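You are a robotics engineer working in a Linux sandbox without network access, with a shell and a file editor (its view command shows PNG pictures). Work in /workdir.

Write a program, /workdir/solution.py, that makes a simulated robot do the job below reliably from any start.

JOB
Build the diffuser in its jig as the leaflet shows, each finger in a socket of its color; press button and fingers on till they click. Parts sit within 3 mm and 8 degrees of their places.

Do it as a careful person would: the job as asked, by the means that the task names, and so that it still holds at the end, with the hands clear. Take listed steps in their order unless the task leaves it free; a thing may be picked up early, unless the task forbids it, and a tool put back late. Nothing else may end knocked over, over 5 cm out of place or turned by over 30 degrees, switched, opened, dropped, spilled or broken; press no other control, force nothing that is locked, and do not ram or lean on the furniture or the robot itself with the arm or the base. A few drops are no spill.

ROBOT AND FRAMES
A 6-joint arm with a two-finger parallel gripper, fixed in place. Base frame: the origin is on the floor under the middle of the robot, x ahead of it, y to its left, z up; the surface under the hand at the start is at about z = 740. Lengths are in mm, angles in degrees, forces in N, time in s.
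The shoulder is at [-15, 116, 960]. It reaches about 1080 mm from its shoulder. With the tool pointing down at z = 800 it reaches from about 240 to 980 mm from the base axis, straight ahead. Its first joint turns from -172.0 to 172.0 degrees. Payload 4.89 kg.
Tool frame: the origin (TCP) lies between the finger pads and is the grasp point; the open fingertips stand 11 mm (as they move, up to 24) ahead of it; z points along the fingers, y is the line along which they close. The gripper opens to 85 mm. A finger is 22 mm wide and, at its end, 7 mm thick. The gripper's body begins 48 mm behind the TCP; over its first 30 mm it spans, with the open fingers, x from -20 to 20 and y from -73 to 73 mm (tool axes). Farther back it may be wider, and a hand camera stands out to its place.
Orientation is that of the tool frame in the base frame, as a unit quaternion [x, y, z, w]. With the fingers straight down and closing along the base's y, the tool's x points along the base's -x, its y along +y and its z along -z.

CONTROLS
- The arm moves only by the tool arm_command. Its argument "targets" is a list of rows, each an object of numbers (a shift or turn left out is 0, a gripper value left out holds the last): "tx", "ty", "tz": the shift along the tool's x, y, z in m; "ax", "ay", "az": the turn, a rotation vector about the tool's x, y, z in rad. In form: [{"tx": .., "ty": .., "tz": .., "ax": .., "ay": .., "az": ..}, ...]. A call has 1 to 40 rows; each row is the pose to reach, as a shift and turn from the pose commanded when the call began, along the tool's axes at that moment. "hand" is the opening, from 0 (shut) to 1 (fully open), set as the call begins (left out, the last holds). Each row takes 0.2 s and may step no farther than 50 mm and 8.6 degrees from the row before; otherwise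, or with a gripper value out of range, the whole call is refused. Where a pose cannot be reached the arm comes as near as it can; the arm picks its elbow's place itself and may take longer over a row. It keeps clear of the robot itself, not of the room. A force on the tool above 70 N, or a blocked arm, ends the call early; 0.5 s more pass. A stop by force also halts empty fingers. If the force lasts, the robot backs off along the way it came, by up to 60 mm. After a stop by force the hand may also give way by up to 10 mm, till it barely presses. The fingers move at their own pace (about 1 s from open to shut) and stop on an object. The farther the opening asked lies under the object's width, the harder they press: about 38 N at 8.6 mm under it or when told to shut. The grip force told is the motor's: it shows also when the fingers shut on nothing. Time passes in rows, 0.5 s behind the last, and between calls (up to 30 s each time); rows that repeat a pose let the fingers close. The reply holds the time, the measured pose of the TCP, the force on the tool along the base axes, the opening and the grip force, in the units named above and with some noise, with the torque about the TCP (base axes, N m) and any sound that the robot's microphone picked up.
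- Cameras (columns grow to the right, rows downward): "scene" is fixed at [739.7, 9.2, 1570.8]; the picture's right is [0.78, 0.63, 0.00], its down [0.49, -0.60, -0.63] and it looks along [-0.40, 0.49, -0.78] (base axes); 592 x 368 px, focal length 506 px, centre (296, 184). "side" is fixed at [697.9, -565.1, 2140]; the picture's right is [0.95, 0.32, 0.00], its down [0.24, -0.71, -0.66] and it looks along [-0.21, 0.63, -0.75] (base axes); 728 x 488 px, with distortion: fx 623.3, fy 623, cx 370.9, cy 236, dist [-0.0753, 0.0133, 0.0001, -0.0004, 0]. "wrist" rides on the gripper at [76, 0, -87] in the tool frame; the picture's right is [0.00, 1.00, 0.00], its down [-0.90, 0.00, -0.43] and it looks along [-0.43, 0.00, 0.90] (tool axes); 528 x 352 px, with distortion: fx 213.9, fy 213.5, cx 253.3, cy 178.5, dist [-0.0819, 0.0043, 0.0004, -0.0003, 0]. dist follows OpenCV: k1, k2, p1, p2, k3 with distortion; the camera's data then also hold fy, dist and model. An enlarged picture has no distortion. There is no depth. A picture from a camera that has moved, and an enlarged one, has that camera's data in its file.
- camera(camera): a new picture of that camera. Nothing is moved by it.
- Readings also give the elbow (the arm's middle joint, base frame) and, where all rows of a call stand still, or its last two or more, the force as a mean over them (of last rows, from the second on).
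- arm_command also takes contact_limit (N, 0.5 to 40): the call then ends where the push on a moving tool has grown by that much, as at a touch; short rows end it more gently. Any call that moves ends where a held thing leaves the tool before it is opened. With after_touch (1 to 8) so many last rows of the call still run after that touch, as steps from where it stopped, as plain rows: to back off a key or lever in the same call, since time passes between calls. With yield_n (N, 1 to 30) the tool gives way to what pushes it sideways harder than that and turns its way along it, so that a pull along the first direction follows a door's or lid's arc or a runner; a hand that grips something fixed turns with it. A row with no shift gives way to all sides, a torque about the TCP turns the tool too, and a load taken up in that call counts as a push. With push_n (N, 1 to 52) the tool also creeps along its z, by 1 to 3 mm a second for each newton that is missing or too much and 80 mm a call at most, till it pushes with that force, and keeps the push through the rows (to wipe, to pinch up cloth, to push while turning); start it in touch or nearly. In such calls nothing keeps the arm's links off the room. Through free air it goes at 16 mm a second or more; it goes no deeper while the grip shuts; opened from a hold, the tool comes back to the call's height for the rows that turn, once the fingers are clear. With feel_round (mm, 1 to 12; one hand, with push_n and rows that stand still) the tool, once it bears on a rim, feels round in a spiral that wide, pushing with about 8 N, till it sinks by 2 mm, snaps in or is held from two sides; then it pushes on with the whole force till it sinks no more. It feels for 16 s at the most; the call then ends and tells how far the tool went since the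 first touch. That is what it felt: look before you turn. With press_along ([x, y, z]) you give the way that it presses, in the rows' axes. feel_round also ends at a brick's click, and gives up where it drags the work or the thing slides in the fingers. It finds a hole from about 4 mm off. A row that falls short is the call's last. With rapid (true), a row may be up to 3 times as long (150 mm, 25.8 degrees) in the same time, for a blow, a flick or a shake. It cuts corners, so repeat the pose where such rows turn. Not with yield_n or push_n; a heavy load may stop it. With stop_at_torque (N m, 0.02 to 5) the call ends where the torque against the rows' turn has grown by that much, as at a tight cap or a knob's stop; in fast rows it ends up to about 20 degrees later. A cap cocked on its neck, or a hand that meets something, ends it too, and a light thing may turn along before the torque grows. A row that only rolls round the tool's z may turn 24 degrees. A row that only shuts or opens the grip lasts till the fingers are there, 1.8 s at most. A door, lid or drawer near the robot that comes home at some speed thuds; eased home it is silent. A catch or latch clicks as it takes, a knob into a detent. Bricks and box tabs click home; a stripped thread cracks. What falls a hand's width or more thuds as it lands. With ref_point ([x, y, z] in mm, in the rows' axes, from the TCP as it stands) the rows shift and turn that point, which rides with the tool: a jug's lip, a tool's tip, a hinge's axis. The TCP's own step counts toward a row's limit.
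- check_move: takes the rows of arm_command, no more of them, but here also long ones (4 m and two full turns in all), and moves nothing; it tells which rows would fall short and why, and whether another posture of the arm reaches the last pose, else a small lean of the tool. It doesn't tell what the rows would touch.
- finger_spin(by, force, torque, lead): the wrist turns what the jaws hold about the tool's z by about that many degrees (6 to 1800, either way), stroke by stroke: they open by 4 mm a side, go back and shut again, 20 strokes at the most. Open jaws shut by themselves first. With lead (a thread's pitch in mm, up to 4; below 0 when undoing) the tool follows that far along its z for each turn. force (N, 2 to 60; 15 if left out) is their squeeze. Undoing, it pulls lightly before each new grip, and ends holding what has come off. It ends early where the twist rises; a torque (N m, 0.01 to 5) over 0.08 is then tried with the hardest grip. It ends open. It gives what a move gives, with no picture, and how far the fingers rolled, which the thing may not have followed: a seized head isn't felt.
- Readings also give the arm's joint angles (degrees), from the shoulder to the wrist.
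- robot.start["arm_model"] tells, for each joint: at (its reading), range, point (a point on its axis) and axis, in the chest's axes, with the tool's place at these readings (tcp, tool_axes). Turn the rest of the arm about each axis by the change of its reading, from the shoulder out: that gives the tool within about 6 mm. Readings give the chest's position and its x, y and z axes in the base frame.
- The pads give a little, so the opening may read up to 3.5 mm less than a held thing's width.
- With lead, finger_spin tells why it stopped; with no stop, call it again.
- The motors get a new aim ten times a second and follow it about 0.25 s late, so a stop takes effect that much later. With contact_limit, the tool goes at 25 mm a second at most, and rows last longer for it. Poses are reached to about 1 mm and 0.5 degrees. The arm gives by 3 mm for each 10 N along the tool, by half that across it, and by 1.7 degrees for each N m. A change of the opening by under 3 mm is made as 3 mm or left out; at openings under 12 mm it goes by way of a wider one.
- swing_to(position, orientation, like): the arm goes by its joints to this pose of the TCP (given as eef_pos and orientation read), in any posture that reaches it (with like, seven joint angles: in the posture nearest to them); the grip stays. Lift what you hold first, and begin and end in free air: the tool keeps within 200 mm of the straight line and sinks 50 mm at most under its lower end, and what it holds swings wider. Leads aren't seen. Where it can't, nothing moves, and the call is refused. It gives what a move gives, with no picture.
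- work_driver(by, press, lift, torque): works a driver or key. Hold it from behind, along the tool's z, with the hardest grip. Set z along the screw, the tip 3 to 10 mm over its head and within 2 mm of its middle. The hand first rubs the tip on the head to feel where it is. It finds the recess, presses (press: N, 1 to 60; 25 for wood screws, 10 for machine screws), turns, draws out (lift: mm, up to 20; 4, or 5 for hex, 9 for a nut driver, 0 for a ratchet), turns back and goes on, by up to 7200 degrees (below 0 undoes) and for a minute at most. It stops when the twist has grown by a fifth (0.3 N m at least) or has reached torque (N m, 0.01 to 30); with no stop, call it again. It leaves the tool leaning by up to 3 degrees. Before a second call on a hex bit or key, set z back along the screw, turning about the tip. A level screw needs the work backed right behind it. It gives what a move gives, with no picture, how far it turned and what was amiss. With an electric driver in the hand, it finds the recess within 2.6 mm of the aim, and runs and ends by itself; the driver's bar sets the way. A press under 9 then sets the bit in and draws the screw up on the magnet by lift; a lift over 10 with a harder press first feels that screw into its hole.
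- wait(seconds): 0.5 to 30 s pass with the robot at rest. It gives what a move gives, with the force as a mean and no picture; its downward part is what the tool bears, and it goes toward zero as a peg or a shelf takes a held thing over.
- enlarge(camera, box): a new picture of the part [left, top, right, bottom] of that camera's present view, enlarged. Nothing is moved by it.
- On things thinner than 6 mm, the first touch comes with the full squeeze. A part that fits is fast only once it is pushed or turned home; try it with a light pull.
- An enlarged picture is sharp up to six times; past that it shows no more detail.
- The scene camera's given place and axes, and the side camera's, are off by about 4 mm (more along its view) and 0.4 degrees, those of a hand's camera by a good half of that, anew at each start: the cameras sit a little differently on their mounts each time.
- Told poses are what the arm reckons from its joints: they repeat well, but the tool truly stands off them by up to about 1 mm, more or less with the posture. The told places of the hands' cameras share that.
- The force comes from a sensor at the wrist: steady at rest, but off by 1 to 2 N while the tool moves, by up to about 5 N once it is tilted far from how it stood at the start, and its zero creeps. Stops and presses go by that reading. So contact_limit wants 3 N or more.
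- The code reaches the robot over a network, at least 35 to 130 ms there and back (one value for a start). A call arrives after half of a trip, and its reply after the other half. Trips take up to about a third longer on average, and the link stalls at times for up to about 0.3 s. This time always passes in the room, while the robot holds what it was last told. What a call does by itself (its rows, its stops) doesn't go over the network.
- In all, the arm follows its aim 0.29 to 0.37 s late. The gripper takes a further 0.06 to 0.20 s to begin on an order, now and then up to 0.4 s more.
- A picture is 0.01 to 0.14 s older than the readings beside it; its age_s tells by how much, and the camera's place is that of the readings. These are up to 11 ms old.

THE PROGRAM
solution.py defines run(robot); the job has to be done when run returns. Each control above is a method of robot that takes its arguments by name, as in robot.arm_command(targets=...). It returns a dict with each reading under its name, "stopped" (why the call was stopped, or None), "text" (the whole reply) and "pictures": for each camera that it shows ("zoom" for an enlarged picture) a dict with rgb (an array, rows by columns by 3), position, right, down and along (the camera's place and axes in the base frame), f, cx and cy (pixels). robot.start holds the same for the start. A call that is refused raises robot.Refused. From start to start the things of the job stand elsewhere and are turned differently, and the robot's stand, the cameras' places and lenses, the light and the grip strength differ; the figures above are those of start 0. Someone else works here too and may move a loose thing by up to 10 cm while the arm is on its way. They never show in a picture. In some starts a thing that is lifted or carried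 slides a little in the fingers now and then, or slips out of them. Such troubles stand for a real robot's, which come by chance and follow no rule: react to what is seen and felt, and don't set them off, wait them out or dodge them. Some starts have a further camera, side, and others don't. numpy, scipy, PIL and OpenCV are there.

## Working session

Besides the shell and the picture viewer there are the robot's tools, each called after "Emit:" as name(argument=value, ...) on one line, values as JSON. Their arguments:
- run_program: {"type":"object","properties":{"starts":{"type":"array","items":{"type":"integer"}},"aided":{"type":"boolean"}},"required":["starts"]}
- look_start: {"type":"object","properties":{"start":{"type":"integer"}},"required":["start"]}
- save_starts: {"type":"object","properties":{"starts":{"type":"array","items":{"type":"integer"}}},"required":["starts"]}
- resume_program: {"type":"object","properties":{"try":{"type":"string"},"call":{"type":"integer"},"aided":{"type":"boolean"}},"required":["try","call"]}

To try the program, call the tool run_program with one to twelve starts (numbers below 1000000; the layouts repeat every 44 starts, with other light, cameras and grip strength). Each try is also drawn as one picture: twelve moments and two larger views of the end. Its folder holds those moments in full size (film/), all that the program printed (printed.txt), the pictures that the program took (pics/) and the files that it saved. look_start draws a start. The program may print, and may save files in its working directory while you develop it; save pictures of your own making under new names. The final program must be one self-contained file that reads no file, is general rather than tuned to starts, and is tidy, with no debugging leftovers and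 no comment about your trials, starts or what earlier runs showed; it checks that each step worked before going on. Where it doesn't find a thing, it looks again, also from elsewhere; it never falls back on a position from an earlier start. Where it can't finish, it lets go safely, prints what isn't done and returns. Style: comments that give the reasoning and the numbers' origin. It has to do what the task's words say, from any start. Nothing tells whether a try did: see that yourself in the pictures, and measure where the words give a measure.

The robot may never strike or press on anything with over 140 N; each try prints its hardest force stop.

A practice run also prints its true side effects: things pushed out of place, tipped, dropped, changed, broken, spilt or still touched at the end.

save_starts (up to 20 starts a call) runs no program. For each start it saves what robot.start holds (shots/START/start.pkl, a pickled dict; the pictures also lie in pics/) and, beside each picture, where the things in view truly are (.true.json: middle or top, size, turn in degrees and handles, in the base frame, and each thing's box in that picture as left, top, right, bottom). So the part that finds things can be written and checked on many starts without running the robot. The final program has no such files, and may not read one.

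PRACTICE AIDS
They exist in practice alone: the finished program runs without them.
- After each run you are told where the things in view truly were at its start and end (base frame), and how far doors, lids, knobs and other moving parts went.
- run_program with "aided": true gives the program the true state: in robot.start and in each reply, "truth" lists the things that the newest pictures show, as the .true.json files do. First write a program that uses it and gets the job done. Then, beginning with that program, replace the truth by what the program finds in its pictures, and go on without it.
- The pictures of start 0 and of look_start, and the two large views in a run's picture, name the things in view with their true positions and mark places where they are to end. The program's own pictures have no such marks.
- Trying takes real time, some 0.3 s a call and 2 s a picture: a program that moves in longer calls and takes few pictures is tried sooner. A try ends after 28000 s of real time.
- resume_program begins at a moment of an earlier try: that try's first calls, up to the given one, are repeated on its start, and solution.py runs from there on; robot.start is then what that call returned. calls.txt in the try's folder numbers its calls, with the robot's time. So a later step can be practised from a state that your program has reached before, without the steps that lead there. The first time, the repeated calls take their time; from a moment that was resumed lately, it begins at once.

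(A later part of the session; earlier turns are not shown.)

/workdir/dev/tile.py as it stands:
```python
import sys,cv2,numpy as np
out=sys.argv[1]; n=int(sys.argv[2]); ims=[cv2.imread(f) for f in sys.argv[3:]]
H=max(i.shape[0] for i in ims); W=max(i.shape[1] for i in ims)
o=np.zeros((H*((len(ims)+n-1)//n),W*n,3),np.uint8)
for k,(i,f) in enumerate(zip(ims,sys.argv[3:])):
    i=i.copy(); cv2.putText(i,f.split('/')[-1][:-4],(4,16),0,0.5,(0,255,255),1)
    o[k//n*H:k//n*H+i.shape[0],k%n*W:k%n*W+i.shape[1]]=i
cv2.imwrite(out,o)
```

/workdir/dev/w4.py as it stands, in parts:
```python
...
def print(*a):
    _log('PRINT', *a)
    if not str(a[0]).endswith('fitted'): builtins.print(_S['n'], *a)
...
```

```bash
cd /workdir; cat dev/src/10_*.py; cat dev/src/50_*.py
```

```text
"""Builds the hair-dryer diffuser in its jig.

The leaflet's order is: bowl (it stands in the jig), air baffle over the post,
face plate, centre button, three long pink fingers, three short teal fingers.

The hand's camera does the measuring; it is first calibrated on the six holes
of the finger rack. Fingers lie on the bench but go in upright, so each one is
taken with a leaning hand, swung upright, stood in the rack, and taken again
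from above for a straight push into its socket. One that leaves the hand no
room for that is first rolled clear or laid in the open.

Lengths are in mm, angles in degrees, forces in N. Sizes of parts and of the
station were measured in calibrated close-ups; sizes of the hand come from its
description and from photographs of it.
"""
import contextlib
import copy
import itertools
from dataclasses import dataclass, replace
from functools import cached_property, lru_cache, partial

import cv2
import numpy as np
from scipy import ndimage
from scipy.optimize import least_squares
from scipy.spatial.transform import Rotation

UP = np.array([0.0, 0.0, 1.0])
NOMINAL_TABLE = 740.0       # from the task; refined by the calibration

# Heights are over the bench top.
RACK_TOP, RACK_HALF, RACK_HOLE = 12.0, np.array([41.0, 66.0]), 5.3
RACK_HOLES = np.array([(x, y, RACK_TOP) for y in (-50, 0, 50) for x in (25, -25)])
RIM_TOP, RIM_RADIUS, RIM_INSIDE, POST_TOP = 92.0, 61.4, 58.6, 112.0
PLATE_FACE, PLATE_RADIUS, SOCKET_CIRCLE, SOCKET_RING = 8.0, 58.5, 40.0, 9.4
PEG, FINGER_RADIUS = 8.0, 7.0
# Height of each part's underside when it is home.
SEAT = {"baffle": 56.5, "plate": 79.0, "button": 101.5}
FACE_HOME = SEAT["plate"] + PLATE_FACE

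# Outlines as (height, radius). A finger's heights count from its shoulder.
FINGER_PEG = {"pink": [(-8, 3.1), (-6.5, 4.4), (0, 4.4)],
              "teal": [(-8, 2.1), (-6.5, 3.4), (0, 3.4)]}
FINGER_BODY = {"pink": [(0, 6.9), (12, 6.9), (24, 5.9), (34, 4.7), (35.6, 3.1)],
               "teal": [(0, 6.9), (11.5, 6.9), (18, 5.7), (23.7, 4.1), (24.7, 2.6)]}
BUTTON_BODY = [(0, 10.8), (13.5, 11), (16.3, 9), (17.4, 0.5)]
# The long finger rests on its taper, tip down; the short one lies level.
FINGER_DIP = {"pink": 5.0, "teal": 0.0}
FINGER_TOP = {colour: body[-1][0] for colour, body in FINGER_BODY.items()}
FINGERS = ("pink", "teal")
ORDER = ("baffle", "plate", "button") + FINGERS
# Height of the middle of each part, peg included.
MIDDLE = {"baffle": 12.5, "plate": 11.0, "button": 8.7, **{c: (FINGER_TOP[c] - PEG) / 2 for c in FINGERS}}
# What the pads close on in an upright part: its width, how low they may go (3 to 4 mm
# over the flange or floor), and the height of its middle.
HUB = {"baffle": (16, 7.0, 14.0), "plate": (24, 11.0, 16.0), "button": (22, 3.5, 9.0),
       "pink": (14, 3.0, 8.0), "teal": (14, 3.0, 8.0)}
# Things as obstacles: tubes about their axis, as (bottom, top, inner radius, outer radius).
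# The bowl is a cone on a collar, so it overhangs the bench.
SOLIDS = {"bowl": [(0, 45, 0, 41), (45, 55, 0, 49), (55, 65, 0, 56), (65, SEAT["plate"], 0, RIM_RADIUS),
                   (65, RIM_TOP, RIM_INSIDE, RIM_RADIUS), (0, POST_TOP, 0, 4)],
          "baffle": [(0, 3, 0, 24), (3, 25, 0, 8)],
          "plate": [(0, PLATE_FACE, 0, PLATE_RADIUS), (PLATE_FACE, 22, 0, 12)],
          "button": [(0, 17.4, 0, 11)],
          **{c: [(-PEG, 0, 0, FINGER_PEG[c][-1][1]), (0, FINGER_TOP[c], 0, FINGER_RADIUS)] for c in FINGERS}}
NAMES = {"baffle": "air baffle", "plate": "face plate", "button": "centre button",
         "pink": "long finger", "teal": "short finger"}


class Setback(Exception):
    """A step did not work out; it may be tried again."""


class GiveUp(Exception):
    """The job cannot be finished."""


def heading(angle):
    return np.array([np.cos(np.radians(angle)), np.sin(np.radians(angle)), 0.0])


def bearing(vector):
    return float(np.degrees(np.arctan2(vector[1], vector[0])))


def wrap(angle, period=360.0):
    return (angle + period / 2) % period - period / 2


def norm(vectors):
    return np.linalg.norm(vectors, axis=-1)


def angle_between(a, b):
    return float(np.degrees(np.arctan2(norm(np.cross(a, b)), a @ b)))


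def turn(degrees):
    return Rotation.from_rotvec(np.radians(degrees)).as_matrix()


def level(point, z):
    return np.array([point[0], point[1], z], float)


# ------------------------------------------------------------ planning poses

WRIST_RADIUS = 68.0
# Room that is ample, that will just do, and that is kept while travelling fast.
AMPLE, SCANT, TRAVEL = 7.0, 2.5, 14.0
# A TCP this high over the bench takes any part over the built diffuser.
CRUISE = 180.0
HOVER = 14.0        # free height under pads or part before a careful descent
RELEASE = 7.0       # the pads give by up to 3.5 mm, so this much more frees a part
# The lean for taking a lying finger; the other 50 degrees are swung out at the rack.
# More would bring the camera down on the bench.
UPEND = -40.0
ROLL = 15.0         # how far a finger can be rolled under a pad of 22 mm and stay well under it


@dataclass(eq=False)
class Grip:
    """A tool pose at a part, the opening to come with, and the widths it may close to."""
    pose: Pose
    opening: float
    widths: list
    shifting: bool = False      # good only for laying the part elsewhere
    tight: bool = False         # with hardly any room
    hover: Pose = None          # where the hand comes from and goes back to
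    stroke: np.ndarray = None   # for no grip, but a touch from above: the way the hand then goes


def off_floor(pads):
    """The pads work 1 mm over a floor on purpose, so only what stands beside them counts."""
    return np.maximum(pads, [-np.inf, -np.inf, pads[:, 2].min() + AMPLE / 2])


class Planner:
    """Chooses poses and routes that are in reach and clear of everything known."""

    def __init__(self, linkage, bench):
        self.linkage, self.bench = linkage, bench
        self.tried = []         # grips that have failed since the last good one

    def pose(self, point, yaw, tilt=0.0):
        """With the yaw unwrapped into the last joint's range."""
        home = self.linkage.homeward(point)
        return Pose(np.array(point, float), home + wrap(yaw - home), tilt)

    # -- room

    def margin(self, pose, opening, load=None, ignore=None):
        """The room round hand, wrist and load (in tool coordinates); -inf if out of reach."""
        wrist = self.linkage.wrist(pose)
        if wrist is None:
            return -np.inf
        pads, rest = (pose.place(points) for points in hand_points(round(opening)))
        points = [rest, off_floor(pads)]
        if load is not None:
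            points.append(pose.place(solid_points(load)))
        return min(self.bench.room(np.concatenate(points), ignore), rest[:, 2].min() - self.bench.table + AMPLE / 2,
                   self.bench.room(wrist, ignore) - WRIST_RADIUS, wrist[:, 2].min() - self.bench.table - WRIST_RADIUS)

    def raised(self, pose, z):
        """pose lifted to z. Reach shrinks with height, so it is drawn in where it has to be."""
        inward = level(self.linkage.base - pose.p, 0)
        for pull in range(0, 61, 6):
            lifted = pose.at(level(pose.p, max(pose.p[2], z)) + pull * inward / norm(inward))
            if self.linkage.wrist(lifted) is not None:
                break
        return lifted

    def way_up(self, pose, hover):
        yield pose
        yield from pose.line_to(hover, 15)
        yield from hover.line_to(self.raised(hover, self.bench.table + CRUISE), 20)

    def way_margin(self, poses, opening, needed, load=None, ignore=None):
        """The least room at any of the poses; it ends early where that is under what is needed."""
        least = np.inf
        for pose in poses:
            least = min(least, self.margin(pose, opening, load, ignore))
            if least < needed:
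                break
        return least

    def working_margin(self, pose, opening, needed, ignore=None):
        """The room at a pose and on the way up from it."""
        return self.way_margin(self.way_up(pose, pose.shifted(45 * UP)), opening, needed, ignore=ignore)

    @staticmethod
    def choose(options, margin_of, least=SCANT, ample=AMPLE):
        """The first option with ample room, else the roomiest that will do, else None."""
        best = None
        for option in options:
            margin = margin_of(option, least)
            if margin >= ample:
                return option
            if margin >= least:
                best, least = option, margin + 0.5
        return best

    def route(self, start, goal, opening, load=None):
        """Corners of the lowest clear way: up, across and down, else by way of easier reach."""
        def inward(pose):
            """Nearer the robot, upright, and well off the last joint's stops."""
            spoke, home = level(pose.p - self.linkage.base, 0), self.linkage.homeward(pose.p)
            return Pose(pose.p - spoke * max(0.0, 1 - 700 / norm(spoke)), np.clip(pose.yaw, home - 140, home + 140))

        def can_lift(pose, lifted):     # every pose was chosen with room straight above it
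            return norm((lifted.p - pose.p)[:2]) < 1 or self.way_margin(pose.line_to(lifted, 15), opening, 0, load) > 0

        for detour in (False, True):
            for height in self.bench.table + np.arange(60, 331, 30):
                first, last = self.raised(start, height), self.raised(goal, height)
                corners = [first] + [inward(first), inward(last)] * detour + [last]
                across = [pose for a, b in zip([first] + corners, corners) for pose in a.line_to(b, 20, 6)]
                if (self.way_margin(across[::-1], opening, TRAVEL, load) >= TRAVEL
                        and can_lift(start, first) and can_lift(goal, last)):
                    return corners + [goal]
        return None

    # -- looking

    def gaze(self, target, distance, yaw, tilt=0.0, aim=0.15):
        """The pose that has target before the camera; aim 0.15 is the middle of its free view."""
        in_view = CAMERA_AT + distance * np.array([-aim, 0, 1]) / np.hypot(aim, 1)
        return self.pose(target - self.pose(target, yaw, tilt).R @ in_view, yaw, tilt)

    def lookout(self, target, distance, radius, opening, yaw, load=None, other_eye=None):
        """A pose to see a patch from as steeply as may be, past the jig, with little turning from yaw.

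        For depth, the line of sight is kept 25 degrees or more from that of the other eye.
        """
        patch = target + lathe([(0, radius)])[::6]
        options = []
        for turned, tilt, farther in itertools.product(range(-165, 166, 15), range(-40, 31, 10), (0, 40)):
            pose = self.gaze(target, distance + farther, yaw + turned, tilt)
            eye = pose.place(CAMERA_AT)
            if other_eye is None or angle_between(eye - target, other_eye - target) > 25:
                options.append((300 * self.bench.hidden_share(eye, patch) + max(angle_between(eye - target, UP), 9)
                                + 0.3 * abs(tilt) + 0.1 * abs(pose.yaw - yaw) + 0.2 * farther, pose))
        return next((pose for _, pose in sorted(options, key=lambda option: option[0])
                     if self.margin(pose, opening, load) >= TRAVEL and self.working_margin(pose, opening, 0) > 0), None)

    # -- gripping

    def upright_grips(self, part):
        """Round the hub of a standing part, with the pads' middle line crossing its axis."""
        width, low, middle = HUB[part.kind]
        for tilt in (0, -7, 7, -14, 14, -24, 24):
            ahead = (low + tip_drop(width, tilt) - middle) / np.cos(np.radians(tilt))
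            for turned in sorted(range(-165, 166, 15), key=abs):
                pose = self.pose(part.p, self.linkage.homeward(part.p) + turned, tilt)
                yield Grip(pose.at(part.place(middle * UP) - ahead * pose.R[:, 2]), width + 11, [width])

    def floor_pose(self, point, floor, yaw, tilt, width=14):
        """Closed to width, the pads' low corner is 1 mm over the floor, and point in the middle of what they cover."""
        sine, cosine = abs(np.sin(np.radians(tilt))), np.cos(np.radians(tilt))
        rise = point[2] - floor - 1
        inset = min(PAD_HALF, rise / max(2 * sine, 1e-6))
        on_pad = np.array([-np.sign(tilt) * (PAD_HALF - inset), 0, tip_lead(width) - (rise - inset * sine) / cosine])
        pose = self.pose(point, yaw, tilt)
        return pose.at(point - pose.R @ on_pad)

    def upending_grips(self, finger):
        """Leaning over the tip. The pads cover the thick end and leave 5 mm of peg free below them."""
        pose = self.floor_pose(finger.place(13 * UP), floor_under(finger), bearing(finger.axis),
                               UPEND - 0.4 * FINGER_DIP[finger.kind])
        return [Grip(pose, opening, [14]) for opening in (25, 21)]

    def shifting_grips(self, finger, askews, tilts, shifts):
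        """Grips on a finger in any pose. Taken askew it turns into line; at 90 degrees it is held by its ends."""
        points, length = solid_points(finger), PEG + FINGER_TOP[finger.kind]
        floors = [floor for floor in self.bench.table + np.array([0, RACK_TOP, FACE_HOME])
                  if 4 < finger.middle[2] - floor < 25]
        ends = finger.place(np.outer((-PEG, length - PEG), UP))
        low = level(finger.middle, ends[:, 2].min() - 1)        # both ends need cover
        for askew, tilt, side, (shift, spare), floor in itertools.product(askews, tilts, (0, 180), shifts, floors):
            yaw = bearing(finger.axis) + side + askew
            # The pads have to be over the finger. A leaning one has only its corner that low.
            extent = np.ptp(ends @ heading(yaw)) / 2
            if abs(shift) <= (max(extent, PAD_HALF - 5) if abs(tilt) < 20 else 0 if askew else extent):
                pose = self.floor_pose(low + shift * heading(yaw), floor, yaw, tilt, length if abs(askew) > 80 else 14)
                yield Grip(pose, np.ptp(points @ heading(yaw + 90)) + spare, [10, 14, length], shifting=True)

    def rolling_touches(self, finger, behind):
        """Shut fingertips on the thick end, so far behind its crest, to roll a finger into more room."""
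        def room_after(way):
            return self.bench.room(solid_points(finger) + ROLL * way, finger)

        way = max((heading(bearing(finger.axis) + side) for side in (90, -90)), key=room_after)
        if room_after(way) > room_after(0) + ROLL / 4:
            crest = level(finger.place(6 * UP), self.bench.table + 2 * FINGER_RADIUS + tip_lead(0))
            for turned in (0, 180):     # the finger goes half as far as the hand
                yield Grip(self.pose(crest - behind * way, bearing(way) + turned), 0, [], shifting=True,
                           stroke=(ROLL + 2 * behind) * way)

    def approaches(self, grips, part):
        """Each grip from straight above; beside the bowl, which overhangs, also from aslant."""
        top = solid_points(part)[:, 2].max()
        for grip in grips:
            pose = grip.pose
            if any(norm(pose.p - old.p) < 4 and norm(pose.R - old.R).max() < 0.15 for old in self.tried):
                continue
            rise = top + HOVER - (pose.p[2] - tip_drop(14, pose.tilt))
            yield replace(grip, hover=pose.shifted(rise * UP))
            if pose.tilt and norm((part.p - self.bench.bowl.p)[:2]) < 110:
                back = np.sign(pose.tilt) * np.tan(np.radians(max(abs(pose.tilt), 35))) * heading(pose.yaw)
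                yield replace(grip, hover=pose.shifted(rise * (UP - back)))

    def grip_margin(self, part, grip, needed):
        """The hand's room, in and out. The part only has to come free; it may brush what it lay against."""
        margin = self.way_margin(self.way_up(grip.pose, grip.hover), grip.opening, needed, ignore=part)
        if margin < needed:
            return margin
        if grip.stroke is not None:
            return min(margin, self.working_margin(grip.pose.shifted(grip.stroke), 0, needed, part))
        if self.bench.room(off_floor(grip.pose.place(jaw_points(grip.opening))), part) < 0:
            return -np.inf      # something else would come between the pads
        load = solid_points(part.seen_from(grip.pose))
        at_rest, *lifted = (self.bench.room(pose.place(load), part) for pose in self.way_up(grip.pose, grip.hover))
        return margin if min(lifted) > min(at_rest, 0) - 2 else -np.inf

    def choose_grip(self, part):
        """The most useful grip that there is room for, or None. Each kind has its least room."""
        kinds = [(self.upright_grips(part), SCANT)] * bool(part.upright)
        if part.kind in FINGERS:
            if lies_flat(part):
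                kinds.append((self.upending_grips(part), 5.0))
            tilts, shifts = (0, -6, 6, -13, 13, -22, 22, -32, 32), ((0, 10), (0, 7), (6, 7), (-6, 7))
            kinds.append((self.shifting_grips(part, (0, 90, 18, -18, 35, -35), tilts, shifts), SCANT))
            if lies_flat(part) and abs(floor_under(part) - self.bench.table) < 3:
                kinds += [(self.rolling_touches(part, behind), SCANT) for behind in (ROLL / 2, 0)]
            # In a tight corner: more lean and less to spare; then any angle; at last by one end only.
            usual, odd = (0, 90, 15, -15, 30, -30), (83, -83, 45, -45, 60, -60, 72, -72)
            for askews, shifts in ((usual, (0, 6, -6, 12, -12)), (odd, (0, 6, -6, 12, -12)), (usual, (17, -17))):
                kinds.append((self.shifting_grips(part, askews, tilts + (-42, 42, 52), [(s, 5) for s in shifts]), 0.5))
        for grips, least in kinds:
            if grip := self.choose(self.approaches(grips, part), partial(self.grip_margin, part), least):
                return replace(grip, tight=least < SCANT)
        return None

    def first_to_move(self, part):
        """The part itself, unless it is hemmed in and a loose neighbour is easier to get at."""
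        def hardship(thing):
            grip = self.choose_grip(thing)
            return grip is None, bool(grip and grip.tight)

        near = [other for other in self.bench.loose if other is not part and distance_to(other, part.middle) < 50]
        return min([part] + near, key=hardship) if near else part

    # -- placing

    def holding(self, held, point, yaw, tilt):
        """The pose that brings a held part's origin to point."""
        pose = self.pose(point, yaw, tilt)
        return pose.at(point - pose.R @ held.p)

    def free_spots(self, part):
        """Open places on the bench before the jig, the most central first."""
        spots = [self.bench.station.place(np.array([x, y, 0.0])) for x in range(-160, 161, 40)
                 for y in range(-130, -331, -40)]
        need = 40 + SOLIDS[part.kind][0][3]
        return sorted((spot for spot in spots if self.bench.room(spot[None] + 5 * UP) > need),
                      key=lambda spot: norm(spot - self.bench.station.place(np.array([0, -210.0, 0]))))


def upright_tilt(held):
    """The hand's tilt at which a held part stands upright."""
    return float(np.degrees(np.arctan2(held.axis[0], -held.axis[2])))


def between_pads(held, width):
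    """A part as the closing pads leave it: centred, and a finger in line with them."""
    if held.kind in FINGERS and width > 20:     # held by its ends
        return held
    axis = held.axis * [1, 0, 1] / np.hypot(held.axis[0], held.axis[2])
    side = np.array([0.0, 1.0, 0.0])
    R = held.R if held.kind == "plate" else np.c_[np.cross(side, axis), side, axis]
    return Thing(held.kind, held.middle * [1, 0, 1] - MIDDLE[held.kind] * R[:, 2], R)
```

```bash
cd /workdir; cat runs/036_start42/pics/101_zoom.json | head -c 900; echo; ls runs/036_start41/pics | grep png | sed -n 30,50p | tr '\n' ' '; cat dev/mk.sh; cat dev/wrap.py | head -80
```

```text
{"position": [405.5, 567.4, 994.8], "right": [-0.7638, 0.6455, 0.0023], "down": [0.581, 0.686, 0.4381], "along": [0.2813, 0.3359, -0.899], "f": 1110.4, "cx": 260.2, "cy": -28.5, "age_s": 0.082}
084_zoom.png 088_zoom.png 096_zoom.png 107_zoom.png 109_zoom.png 110_zoom.png 114_zoom.png 122_zoom.png 129_zoom.png 130_zoom.png 133_zoom.png 139_zoom.png 142_zoom.png 154_zoom.png 156_zoom.png 157_zoom.png 161_zoom.png 171_zoom.png 172_zoom.png 176_zoom.png 181_zoom.png #!/bin/sh
cd /workdir/dev; cat src/*.py $1 > ../solution.py; cd /tmp; python3 -m pyflakes /workdir/solution.py 2>/dev/null | head; python3 -c "exec(open('/workdir/solution.py').read())"; date


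# ---- development logging only
import pickle, builtins, traceback
np.set_printoptions(suppress=True, precision=2, linewidth=250)
_LOG = open('log.txt', 'w'); _S = {'n': 0, 'truth': [], 'job': None, 'pic': None}
def _log(*a):
    j = _S['job']; builtins.print(f"[{_S['n']:3d} {j.arm.reading['time'] if j else 0:6.1f}]", *a, file=_LOG, flush=True)
def print(*a):
    _log('PRINT', *a)
    if not str(a[0]).endswith('fitted'): builtins.print(_S['n'], *a)
class _Robot:
    def __init__(s, r): s.r = r; s.start = r.start; s.Refused = r.Refused
    def __getattr__(s, name):
        def call(**kw):
            r = getattr(s.r, name)(**kw); _S['n'] += 1
            if r.get('pictures'):
                _S['truth'] = r.get('truth', []); pic = list(r['pictures'].values())[0]; j = _S['job']
                pickle.dump(dict(pic, position=pic['position'] - np.mean(j.eyes.offsets + [pic['position'] - j.arm.tool.place(CAMERA_AT)], 0), rgb=cv2.imencode('.png', np.asarray(pic['rgb']))[1], tool=(j.arm.tool.p, j.arm.tool.R), width=j.arm.width, held=j.held and (j.held.kind, j.held.p, j.held.R), mount=j.eyes.mount, white=j.eyes.white, truth=_S['truth']), open(f"p{_S['n']:03d}.pkl", 'wb'))
            if name == 'arm_command':
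                extra = [l[:110] for l in r['text'].splitlines() if l.split(':')[0] not in ('time', 'eef_pos', 'orientation', 'contact_force', 'mean force', 'moment', 'gripper_width', 'finger_force', 'joint angles', 'elbow', 'chest position', 'chest axes') and not l.startswith('joints allow')]
                extra = [e for e in extra if not e.startswith('stops so far')]
                if extra or len(kw) > 1 or _S.get('all'): _log('    .', {k: round(v, 2) for k, v in kw.items() if k != 'targets'}, r['eef_pos'], 'F', r['contact_force'], 'w', r['gripper_width'], r['finger_force'], [e.split(':')[0] if 'changed by' in e else e for e in extra])
            return r
        return call
def _fmt(x):
    if isinstance(x, Thing): return f"<{x.kind} {x.p} ax{x.axis} x{bearing(x.R[:,0]):.0f} m{x.match:.2f}>"
    if isinstance(x, Pose): return f"P({x.p} {x.yaw:.0f} {x.tilt:.1f})"
    if isinstance(x, Grip): return f"G({_fmt(x.pose)} open {x.opening:.0f} {'shift' if x.shifting else ''} {'TIGHT' if x.tight else ''} {x.stroke} way {(x.hover.p - x.pose.p).round()})"
    return '' if callable(x) or isinstance(x, View) else str(x)
_NAME = dict(NAMES, button='center button')
def _truth(t):
    mid = t.place(UP * {'pink': 13.8, 'teal': 8.35, 'baffle': 12.5, 'plate': 11, 'button': 8.7, 'bowl': 56}[t.kind])
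    c = [x for x in _S['truth'] if x['name'] == _NAME.get(t.kind, 'diffuser bowl')]
    if not c: return ''
    x = min(c, key=lambda x: norm(mid - x['centre'])); return f"true-own {(x['centre'] - mid).round(1)} tilt {x['tilt']} yaw {x['yaw']}"
def _wrap(cls, name, after=None):
    f = getattr(cls, name)
    def g(self, *a, **k):
        if not after: _log(name, *map(_fmt, a))
        r = f(self, *a, **k)
        if after: after(self, r, *a)
        return r
    setattr(cls, name, g)
for _n in ('take', 'roll', 'pick', 'set_aside', 'survey', 'let_go', 'search', 'study'): _wrap(Worker, _n)
for _n in ('fit_on_post', 'fit_finger', 'stand_in_rack', 'plug_in', 'press_home', 'true_up', 'touch_down'): _wrap(Job, _n)
_track = track
def track(views, guess, freedom, *a, **k):
    t = _track(views, guess, freedom, *a, **k)
    if guess.kind != 'hole': _log('  track', _fmt(t), 'd', guess.own(t.p).round(1), 'dax', (t.axis @ guess.R)[:2], _truth(t))
    return t
def _state(self, r, *a):
    b = self.bench; _log('  loose', [(p.kind, *b.station.own(p.middle)[:2].round().astype(int).tolist()) for p in b.loose])
    pickle.dump(dict(args=a, rack=(b.rack.p, b.rack.R), bowl=b.bowl.p, foot=b.foot, loose=[(p.kind, p.p, p.R) for p in b.loose], built=[(p.kind, p.p, p.R) for p in b.built]), open(f"s{_S['n']:03d}.pkl", 'wb'))
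_wrap(Worker, 'scan', _state)
_wrap(Bench, 'update_jig', lambda s, r, v: _state(_S['job'], r))
_wrap(Bench, 'find_leaflet', lambda s, r, v: _log('foot', s.foot))
_wrap(Eyes, 'calibrate', lambda s, r, *a: _log('calib', s.mount, _fmt(r[0]), r[1], s.white))
_wrap(Arm, 'centre_on', lambda s, r, p: _log('    centred', (s.p - p)[:2]))
_sf = socket_filled
def socket_filled(view, home):
    r = _sf(view, home); m = [float(np.nanmedian(tone(view.sample(view.project(home.place(lathe([(0, radius)])))[None]), home.kind))) for radius in (1.0, SOCKET_RING - 1)]
    _S.setdefault('sf', []).append(round(m[0] / m[1], 2))
    if r or m[0] / m[1] > .25: _log('  mouth/ring', round(m[0] / m[1], 2), r, _truth(home))
    return r
_roll = Worker.roll
def _roll2(self, g):
    _S['all'] = 1
    try: _roll(self, g)
    finally: _S['all'] = 0
Worker.roll = _roll2
_press = Job.press
def _press2(self):
    _S['all'] = 1
    try: _press(self)
    finally: _S['all'] = 0
Job.press = _press2
_init = Job.__init__
def _init2(self, robot):
    _init(self, robot); _S['job'] = self
```

```bash
cd /workdir; cat > solution.py <<'E'
import numpy as np
from PIL import Image
def run(robot):
    print(robot.start["text"])
    r = robot.camera(camera="wrist")
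    print(r["text"])
    r = robot.camera(camera="scene")
    r = robot.camera(camera="side")
E
echo ok
```

```text
ok
```

Emit:
resume_program(try="036_start42", call=81)

```text
start 42: the program ran to its end; ended at 125 s after 3 calls; force stops 0; side effects: df button is still touched; picture: runs/037_start42/film.png
truly, at the start (base frame, mm): air baffle middle [311.0, 620.0, 752.0], turned 146.0 degrees; face plate middle [370.0, 766.0, 751.0], turned -41.0 degrees; center button middle [305.0, 449.0, 749.0], turned 180.0 degrees; long finger middle [347.0, 381.0, 747.0], turned -144.0 degrees; long finger middle [405.0, 488.0, 747.0], turned -85.0 degrees; long finger middle [309.0, 528.0, 747.0], turned -121.0 degrees; short finger middle [623.0, 488.0, 747.0], turned -173.0 degrees; short finger middle [463.0, 370.0, 747.0], turned 134.0 degrees; short finger middle [615.0, 552.0, 747.0], turned -103.0 degrees; diffuser bowl middle [456.0, 626.0, 796.0], turned -45.0 degrees; red gift box lid flap middle [450.0, 293.0, 741.0], turned to -0.0 degrees (shut 90.0, open 0.0); red gift box right lid wing middle [584.0, 311.0, 741.0], turned to 0.0 degrees (shut 90.0, open 0.0); red gift box lid middle [510.0, 232.0, 741.0], turned to -0.0 degrees (shut 90.0, open 0.0); folding brush middle [695.0, 342.0, 750.0], turned -42.0 degrees; red gift box left lid wing middle [432.0, 158.0, 741.0], turned to 0.0 degrees (shut 90.0, open 0.0); red gift box right back ear middle [661.0, 252.0, 741.0], turned to 0.0 degrees (shut 90.0, open 0.0)
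truly, at the end (base frame, mm): air baffle middle [456.0, 626.0, 809.0], turned 136.0 degrees; face plate middle [456.0, 626.0, 830.0], turned -45.0 degrees; center button middle [457.0, 627.0, 934.0], turned -175.0 degrees; long finger middle [347.0, 381.0, 747.0], turned -144.0 degrees; long finger middle [405.0, 488.0, 747.0], turned -85.0 degrees; long finger middle [309.0, 528.0, 747.0], turned -121.0 degrees; short finger middle [623.0, 488.0, 747.0], turned -173.0 degrees; short finger middle [463.0, 370.0, 747.0], turned 134.0 degrees; short finger middle [615.0, 552.0, 747.0], turned -103.0 degrees; diffuser bowl middle [456.0, 626.0, 796.0], turned -45.0 degrees; diffuser leaflet middle [591.0, 850.0, 873.0], turned -35.0 degrees; large roller middle [280.0, 824.0, 771.0], turned -45.0 degrees; medium roller middle [229.0, 773.0, 771.0], turned -45.0 degrees; large roller middle [331.0, 875.0, 771.0], turned -45.0 degrees; lamp lens middle [179.0, 722.0, 753.0], turned -45.0 degrees; large roller middle [237.0, 868.0, 771.0], turned -45.0 degrees
truly, parts that move: red gift box lid flap turns from 90 (shut) to 0 (open) degrees: -0 at the start, -0 to -0 on the way, -0 at the end; red gift box right lid wing turns from 90 (shut) to 0 (open) degrees: 0 at the start, 0 to 0 on the way, 0 at the end; red gift box lid turns from 90 (shut) to 0 (open) degrees: -0 at the start, -0 to -0 on the way, -0 at the end; red gift box left lid wing turns from 90 (shut) to 0 (open) degrees: 0 at the start, 0 to 0 on the way, 0 at the end; red gift box right back ear turns from 90 (shut) to 0 (open) degrees: 0 at the start, 0 to 0 on the way, 0 at the end; red gift box back wall turns from 90 (shut) to 0 (open) degrees: -0 at the start, -0 to -0 on the way, -0 at the end
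time: 125.0
eef_pos: [455.9, 625.0, 908.2]
orientation: [-0.421, 0.907, 0.003, 0.004]
contact_force: [0.0, 0.3, -0.4]
mean force: [-0.01, 0.73, -0.17]
moment: [-0.05, 0.01, 0.01]
gripper_width: 20.4
finger_force: 29.9
joint angles: [47.2, 38.0, 0.0, 73.8, 112.3, 89.9, -2.6]
elbow: [233.1, 196.9, 1295.1]
joints allow a turn about the tool's z of: [170.0, -170.0]
chest position: [-0.2, -0.2, 959.9]
chest axes: [[1.0, 0.0, 0.0], [0.0, 1.0, 0.0], [0.0, 0.0, 1.0]]
taken
```

Emit:
resume_program(try="036_start42", call=80)

```text
start 42: the program ran to its end; ended at 122 s after 3 calls; force stops 0; side effects: df button is still touched; picture: runs/038_start42/film.png
truly, at the start (base frame, mm): air baffle middle [311.0, 620.0, 752.0], turned 146.0 degrees; face plate middle [370.0, 766.0, 751.0], turned -41.0 degrees; center button middle [305.0, 449.0, 749.0], turned 180.0 degrees; long finger middle [347.0, 381.0, 747.0], turned -144.0 degrees; long finger middle [405.0, 488.0, 747.0], turned -85.0 degrees; long finger middle [309.0, 528.0, 747.0], turned -121.0 degrees; short finger middle [623.0, 488.0, 747.0], turned -173.0 degrees; short finger middle [463.0, 370.0, 747.0], turned 134.0 degrees; short finger middle [615.0, 552.0, 747.0], turned -103.0 degrees; diffuser bowl middle [456.0, 626.0, 796.0], turned -45.0 degrees; red gift box lid flap middle [450.0, 293.0, 741.0], turned to -0.0 degrees (shut 90.0, open 0.0); red gift box right lid wing middle [584.0, 311.0, 741.0], turned to 0.0 degrees (shut 90.0, open 0.0); red gift box lid middle [510.0, 232.0, 741.0], turned to -0.0 degrees (shut 90.0, open 0.0); folding brush middle [695.0, 342.0, 750.0], turned -42.0 degrees; red gift box left lid wing middle [432.0, 158.0, 741.0], turned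 to 0.0 degrees (shut 90.0, open 0.0); red gift box right back ear middle [661.0, 252.0, 741.0], turned to 0.0 degrees (shut 90.0, open 0.0)
truly, at the end (base frame, mm): face plate middle [456.0, 626.0, 830.0], turned -45.0 degrees; center button middle [305.0, 449.0, 777.0], turned 180.0 degrees; long finger middle [347.0, 381.0, 747.0], turned -144.0 degrees; long finger middle [405.0, 488.0, 747.0], turned -85.0 degrees; long finger middle [309.0, 528.0, 747.0], turned -121.0 degrees; short finger middle [623.0, 488.0, 747.0], turned -173.0 degrees; short finger middle [463.0, 370.0, 747.0], turned 134.0 degrees; short finger middle [615.0, 552.0, 747.0], turned -103.0 degrees; red gift box lid flap middle [450.0, 293.0, 741.0], turned to -0.0 degrees (shut 90.0, open 0.0); diffuser bowl middle [456.0, 626.0, 796.0], turned -45.0 degrees; red gift box lid middle [510.0, 232.0, 741.0], turned to -0.0 degrees (shut 90.0, open 0.0); lamp lens middle [179.0, 722.0, 753.0], turned -45.0 degrees; red gift box right lid wing middle [584.0, 311.0, 741.0], turned to 0.0 degrees (shut 90.0, open 0.0); red gift box left lid wing middle [432.0, 158.0, 741.0], turned to 0.0 degrees (shut 90.0, open 0.0); medium roller middle [229.0, 773.0, 771.0], turned -45.0 degrees; heat dial middle [135.0, 766.0, 748.0], turned -5.0 degrees
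truly, parts that move: red gift box lid flap turns from 90 (shut) to 0 (open) degrees: -0 at the start, -0 to -0 on the way, -0 at the end; red gift box right lid wing turns from 90 (shut) to 0 (open) degrees: 0 at the start, 0 to 0 on the way, 0 at the end; red gift box lid turns from 90 (shut) to 0 (open) degrees: -0 at the start, -0 to -0 on the way, -0 at the end; red gift box left lid wing turns from 90 (shut) to 0 (open) degrees: 0 at the start, 0 to 0 on the way, 0 at the end; red gift box right back ear turns from 90 (shut) to 0 (open) degrees: 0 at the start, 0 to 0 on the way, 0 at the end; red gift box back wall turns from 90 (shut) to 0 (open) degrees: -0 at the start, -0 to -0 on the way, -0 at the end
time: 121.5
eef_pos: [304.7, 448.3, 795.1]
orientation: [-0.449, 0.893, 0.001, 0.001]
contact_force: [-0.4, 0.3, -0.5]
moment: [-0.04, -0.04, -0.02]
gripper_width: 21.6
finger_force: 39.3
joint angles: [46.1, 22.2, 0.0, 121.6, 144.1, 89.8, -7.4]
elbow: [165.9, 121.0, 1353.0]
joints allow a turn about the tool's z of: [180.0, -160.0]
chest position: [-0.2, -0.2, 959.9]
chest axes: [[1.0, 0.0, 0.0], [0.0, 1.0, 0.0], [0.0, 0.0, 1.0]]
taken
```

```bash
cd /workdir; cp dev/final_b.py /tmp/keep_b.py; ls runs/037_start42/pics | tail; python3 dev/tile.py dev/m.png 2 $(ls runs/037_start42/pics/*wrist.png | tail -1) $(ls runs/038_start42/pics/*wrist.png | tail -1) $(ls runs/037_start42/pics/*scene.png | tail -1) $(ls runs/038_start42/pics/*scene.png | tail -1)
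```

```text
102_wrist.json
102_wrist.png
103_scene.json
103_scene.png
104_side.json
104_side.png
```

View /workdir/dev/m.png

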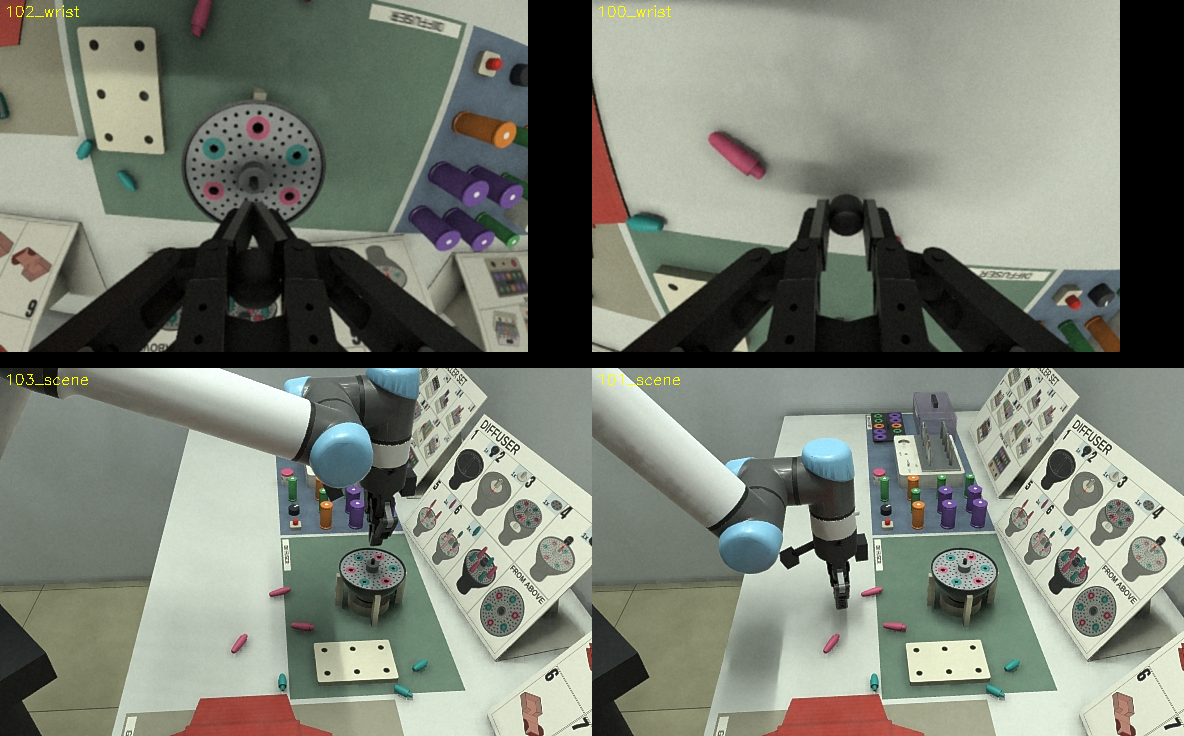

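```bash
cd /workdir; cp dev/final_b.py solution.py; cp -r dev/src dev/src_v3; cat dev/src/20_*.py
```

```text
# ---------------------------------------------------------------- pictures

class View:
    """A picture with its camera; mount is the camera's shift and turn from its told pose."""

    def __init__(self, picture, mount=np.zeros(6), white=np.ones(3)):
        self.told_p = np.array(picture["position"], float)
        axes = np.array([picture["right"], picture["down"], picture["along"]], float).T
        self.told_R = Rotation.from_matrix(axes).as_matrix()
        self.focal = np.array([picture["f"], picture.get("fy") or picture["f"]], float)
        self.centre = np.array([picture["cx"], picture["cy"]], float)
        self.dist = picture.get("dist")
        self.rgb = (np.asarray(picture["rgb"]) / white).astype(np.float32)
        self.size = np.array(self.rgb.shape[1::-1])
        self.remount(mount)

    def remount(self, mount):
        self.p = self.told_p + self.told_R @ mount[:3]
        self.R = self.told_R @ turn(mount[3:])

    def depth(self, points):
        return (points - self.p) @ self.R[:, 2]

    def project(self, points):
        local = (points - self.p) @ self.R
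        x, y = np.moveaxis(local[..., :2] / np.maximum(local[..., 2:], 1e-3), -1, 0)
        if self.dist is not None:
            k1, k2, p1, p2, k3 = self.dist
            rr = np.minimum(x * x + y * y, 3.5)     # the lens model folds back farther out
            k = 1 + k1 * rr + k2 * rr ** 2 + k3 * rr ** 3
            x, y = (x * k + 2 * p1 * x * y + p2 * (rr + 2 * x * x),
                    y * k + 2 * p2 * x * y + p1 * (rr + 2 * y * y))
        return self.centre + self.focal * np.stack([x, y], -1)

    def shows(self, points, margin=0.0):
        pixel = self.project(points)
        return ((pixel > margin) & (pixel < self.size - margin)).all(-1)

    def sample(self, pixels):
        """Colours at a grid of pixel positions; NaN outside the picture."""
        x, y = np.moveaxis(np.clip(pixels - 0.5, -9, 9999).astype(np.float32), -1, 0)
        return cv2.remap(self.rgb, x.copy(), y.copy(), cv2.INTER_LINEAR, borderValue=(np.nan,) * 3)

    def blank(self, points):
        """Takes what lies behind a convex body out of the picture."""
        hull = cv2.convexHull(np.rint(np.clip(self.project(points), -5e3, 5e3)).astype(np.int32))
        self.rgb[cv2.fillConvexPoly(np.zeros(self.rgb.shape[:2], np.uint8), hull, 1) > 0] = np.nan

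    def without(self, bodies, rim=2.0):
        """A copy with these bodies (their points) and a rim round them taken out."""
        view = copy.deepcopy(self)
        for points in bodies:
            view.blank(swollen(points, rim))
        return view

    def from_above(self, centre, half, step):
        """The level plane through centre, to scale: its colours and its points."""
        ticks = np.arange(-half, half + step / 2, step)
        x, y = np.meshgrid(ticks, ticks)
        points = centre + np.stack([x, y, 0 * x], -1)
        return self.sample(self.project(points)), points


def swollen(points, rim):
    return np.concatenate([points + shift for shift in rim * np.r_[np.eye(3), -np.eye(3)]])


def tone(rgb, name):
    """How much of a part's colour a pixel has. Pink is told from the red box by its blue."""
    r, g, b = np.moveaxis(rgb, -1, 0)
    if name == "pink":
        return np.minimum(r - g, 3 * (b - g))
    if name == "teal":
        return np.minimum(g - r, b - r)
    return -g if name == "dark" else g


def purity(rgb, name):
    """Tone apart from brightness: about 0.27 on a finger, under 0.05 on bench and mats."""
    return np.nan_to_num(tone(rgb, name) / (rgb.sum(-1) + 0.1))


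def disc(radius):
    return cv2.getStructuringElement(cv2.MORPH_ELLIPSE, (2 * round(radius) + 1,) * 2)


def blobs(mask, points, smallest, largest):
    """The points of each connected patch whose area (mm2) lies within the limits."""
    labels, _ = ndimage.label(mask)
    cell = norm(points[0, 1] - points[0, 0]) ** 2
    found = []
    for number, window in enumerate(ndimage.find_objects(labels), 1):
        patch = points[window][labels[window] == number]
        if smallest <= len(patch) * cell <= largest:
            found.append(patch)
    return found


def dark_spots(rgb, points, across, ratio):
    """Mask of spots up to so many mm across that are darker than all round them."""
    step = norm(points[0, 1] - points[0, 0])
    green = cv2.GaussianBlur(np.nan_to_num(rgb[..., 1]), (0, 0), 0.7)
    ground = cv2.morphologyEx(green, cv2.MORPH_CLOSE, disc(across / 2 / step))
    return (green < ratio * ground) & np.isfinite(rgb[..., 1])


# ------------------------------------------------------ fitting the models

def lathe(profile, at=(0.0, 0.0)):
    """Points on the circles of a round piece about the z axis."""
    angle = np.linspace(0, 2 * np.pi, 72, endpoint=False)
    return np.concatenate([np.c_[at[0] + r * np.cos(angle), at[1] + r * np.sin(angle), z + 0 * angle]
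                           for z, r in profile])


def socket_offset(index):
    """Socket 0 is pink and lies on the plate's x axis; the colours alternate."""
    return SOCKET_CIRCLE * heading(60 * index)


def socket_colour(index):
    return ("pink", "teal")[index % 2]


# A model is a list of convex pieces, each with the tone that is higher inside
# its outline than outside ("any" where that depends on what lies behind).
MODELS = {
    "hole": [(lathe([(0, RACK_HOLE)]), "dark")],
    "bowl": [(lathe([(RIM_TOP, RIM_INSIDE)]), "dark"), (lathe([(RIM_TOP, RIM_RADIUS)]), "any")],
    "baffle": [(lathe([(25, 4.5)]), "dark"), (lathe([(25, 8)]), "any"), (lathe([(0, 24), (3, 24)]), "any")],
    "button": [(lathe(BUTTON_BODY), "dark")],
    "plate": [(lathe([(PLATE_FACE, SOCKET_RING)], socket_offset(k)), socket_colour(k)) for k in range(6)],
    **{c: [(lathe(FINGER_PEG[c]), c), (lathe(FINGER_BODY[c]), c)] for c in FINGERS},
}


@dataclass(eq=False)
class Thing:
    """A part and its pose: p is the middle of its underside (a finger's shoulder), R's z its axis."""
    kind: str
    p: np.ndarray
    R: np.ndarray
    match: float = 0.0      # share of the model's outline that the picture confirmed

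    @property
    def axis(self):
        return self.R[:, 2]

    @property
    def upright(self):
        return self.axis[2] > 0.94

    @property
    def middle(self):
        return self.place(MIDDLE[self.kind] * UP)

    def moved(self, change):
        """After a shift along and a turn about its own axes."""
        return Thing(self.kind, self.p + self.R @ change[:3], self.R @ turn(change[3:]))

    def place(self, points):
        return self.p + points @ self.R.T

    def own(self, points):
        """Points in its own coordinates."""
        return (points - self.p) @ self.R

    def carried_by(self, tool):
        """From the tool's coordinates to the room's."""
        return Thing(self.kind, tool.place(self.p), tool.R @ self.R, self.match)

    def seen_from(self, tool):
        """From the room's coordinates to the tool's."""
        return Thing(self.kind, tool.own(self.p), tool.R.T @ self.R, self.match)


def outline(view, thing):
    """Points along the model's visible outline: (own coordinates, outward normals, tone) a piece."""
    pieces = MODELS[thing.kind]
    pixels = [view.project(thing.place(points)).astype(np.float32) for points, _ in pieces]
    hulls = [cv2.convexHull(pixel, returnPoints=False)[:, 0] for pixel in pixels]
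    scale = view.focal[0] / view.depth(thing.p)
    for k, (points, name) in enumerate(pieces):
        loop = np.append(hulls[k], hulls[k][0])
        edges = np.diff(pixels[k][loop], axis=0)
        run = np.append(0, np.cumsum(norm(edges)))
        at = np.linspace(0, run[-1], int(np.clip(run[-1] / scale / 0.8, 24, 120)), endpoint=False)
        own = np.stack([np.interp(at, run, column) for column in points[loop].T], -1)
        edge = edges[np.searchsorted(run, at, "right") - 1]
        normals = np.c_[edge[:, 1], -edge[:, 0]] / norm(edge)[:, None]
        pixel = view.project(thing.place(own))
        normals *= np.sign(((pixel - pixel.mean(0)) * normals).sum(1))[:, None]
        keep = np.ones(len(own), bool)
        if thing.kind in FINGERS:           # peg and body each cover a stretch of the other
            other = pixels[1 - k][hulls[1 - k]]
            keep = np.array([cv2.pointPolygonTest(other, tuple(u), True) < -0.4 * scale for u in pixel])
        if keep.any():
            yield own[keep], normals[keep], name


def find_edges(view, thing, span):
    """Seeks the picture's edge within span mm of each outline point.

    Gives the points, their normals, the edge pixels, px per mm, which are real edges,
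    and which are in sight at all.
    """
    found = []
    offsets = np.arange(-span - 1, span + 1.01, 0.05)
    for own, normals, name in outline(view, thing):
        world = thing.place(own)
        scale = view.focal[0] / view.depth(world)
        line = view.project(world)[:, None] + (normals * scale[:, None])[:, None] * offsets[:, None]
        colours = view.sample(line)
        blur = max(0.2, 1.2 / scale.mean()) / 0.05
        slope = -ndimage.gaussian_filter1d(tone(colours, name), blur, axis=1, order=1)
        in_sight = np.isfinite(slope[:, len(offsets) // 2])
        slope = np.nan_to_num(abs(slope) if name == "any" else slope)
        peaks = (slope[:, 1:-1] >= slope[:, :-2]) & (slope[:, 1:-1] > slope[:, 2:])
        best = 1 + (slope[:, 1:-1] * peaks * np.exp(-0.5 * (offsets[1:-1] / span) ** 2)).argmax(1)
        rows = np.arange(len(own))
        # An edge is a step of at least 3.5 % of the bench's white; grain stays under that.
        step = slope[rows, best] * blur * np.sqrt(2 * np.pi)
        found.append((own, normals, line[rows, best], scale, in_sight & (step > 0.035), in_sight))
    return [np.concatenate(column) for column in zip(*found)]


def track(views, guess, freedom, spans=(3.0, 1.5, 0.8, 0.6)):
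    """Fits a thing's outline to the pictures' edges.

    freedom is how far the guess may be off: mm along, then degrees about, its own axes.
    """
    change, freedom = np.zeros(6), np.array(freedom, float)
    for span in spans:
        edges = [find_edges(view, guess.moved(change), span) for view in views]
        real, in_sight = (np.concatenate([e[k] for e in edges]) for k in (4, 5))

        def gaps(trial):
            thing = guess.moved(trial)
            return np.concatenate([((view.project(thing.place(own)) - seen) * normals).sum(1) / scale
                                   for view, (own, normals, seen, scale, _, _) in zip(views, edges)])

        def errors(trial):
            # Far edges belong to something else and count for less and less. Neighbouring
            # points err alike, so each is trusted to 0.5 mm only against the guess.
            gap, soft = gaps(trial)[real], span / 3
            return np.append(np.sign(gap) * soft * np.sqrt(np.log1p((gap / soft) ** 2)) / 0.5,
                             trial / freedom)

        change = least_squares(errors, change, x_scale=np.minimum(freedom, 1), max_nfev=15).x
    thing = guess.moved(change)
    thing.match = float(np.sum(real & (abs(gaps(change)) < 0.4)) / max(in_sight.sum(), len(real) / 4))
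    return thing


# Freedoms of a thing that stands, of a plate, of a finger that lies (its x is down), and of anything.
STANDING, FLAT = (9, 9, 0.1, 0.1, 0.1, 0.1), (9, 9, 0.1, 0.1, 0.1, 20)
LYING, FREE = (0.1, 9, 9, 30, 0.2, 0.1), (9, 9, 9, 30, 30, 5)
# On the post; the button's one outline cannot tell height and lean as well.
ON_POST = {"baffle": (3, 3, 9, 3, 3, 0.1), "plate": (3, 3, 9, 3, 3, 9), "button": (2, 2, 0.1, 0.1, 0.1, 0.1)}


def resting_freedom(part):
    return FLAT if part.kind == "plate" else STANDING if part.upright else LYING


def lying_finger(colour, shoulder, angle, floor):
    """A finger at rest on a floor, its tip toward angle."""
    dip = FINGER_DIP[colour]
    rise = FINGER_RADIUS * np.cos(np.radians(dip)) + FINGER_BODY[colour][1][0] * np.sin(np.radians(dip))
    return Thing(colour, level(shoulder, floor + rise), turn(angle * UP) @ turn([0, 90 + dip, 0]))


def floor_under(finger):
    """The floor that a finger would lie flat on."""
    return finger.p[2] - lying_finger(finger.kind, finger.p, 0, 0.0).p[2]


def lies_flat(finger):
    return abs(angle_between(finger.axis, UP) - 90 - FINGER_DIP[finger.kind]) < 4


def finger_along(colour, middle, axis):
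    R = turn(bearing(axis) * UP) @ turn([0, angle_between(axis, UP), 0])
    return Thing(colour, middle - MIDDLE[colour] * R[:, 2], R)


def end_for_end(finger):
    """The other way in which a lying finger's patch of colour can be read."""
    shoulder = finger.place(2 * MIDDLE[finger.kind] * UP)
    return lying_finger(finger.kind, shoulder, bearing(-finger.axis), floor_under(finger))


def fingers_from_silhouettes(views, rough):
    """Likely poses of a finger that may stand, lie or lean any way, from views of two sides."""
    colour, patches = rough.kind, []
    for view in views:
        mask = ndimage.binary_opening(purity(view.rgb, colour) > 0.12, disc(2))
        if not mask.any():
            return []
        labels, _ = ndimage.label(mask)
        pixels = np.argwhere(mask)[:, ::-1] + 0.5
        # The patch with the most colour within a finger's length of where it is expected.
        reach = 25 * view.focal[0] / view.depth(rough.middle)
        weights = np.exp(-(norm(pixels - view.project(rough.middle)) / reach) ** 2)
        pixels = pixels[labels[mask] == np.bincount(labels[mask], weights).argmax()]
        patches.append(pixels[::len(pixels) // 200 + 1])
    means = np.array([patch.mean(0) for patch in patches])
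    middle = least_squares(lambda p: np.ravel([view.project(p) for view in views] - means), rough.middle).x
    # The finger is a row of balls here. They should cover the patches, and lie on them.
    heights = np.linspace(-PEG + 3, FINGER_TOP[colour] - 3, 10)
    radii = np.interp(heights, *np.transpose(FINGER_PEG[colour] + FINGER_BODY[colour]))
    random = np.random.default_rng(0)
    axes, middles = random.normal(size=(600, 3)), middle + random.normal(0, 2, (600, 3))
    for spread in (0.3, 0.15, 0.08, 0.0):
        axes /= norm(axes)[:, None]
        balls = middles[:, None] + (heights - MIDDLE[colour])[:, None] * axes[:, None]
        scores = 0
        for view, patch in zip(views, patches):
            centres, scale = view.project(balls), view.focal[0] / view.depth(middle)
            gaps = norm(centres[:, :, None] - patch) / scale
            colours = view.sample(centres)
            scores += (gaps < radii[:, None] + 0.5).any(1).mean(1)
            scores += np.where(np.isfinite(colours[..., 0]), purity(colours, colour) > 0.12, 0.7).mean(1)
        best = np.repeat(np.argsort(-scores)[:20], 30)
        axes = axes[best] + random.normal(0, spread, (600, 3))
        middles = middles[best] + random.normal(0, 12 * spread, (600, 3))
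    return [finger_along(colour, middles[k], way * axes[k]) for k in (0, 150, 300) for way in (1, -1)]
```

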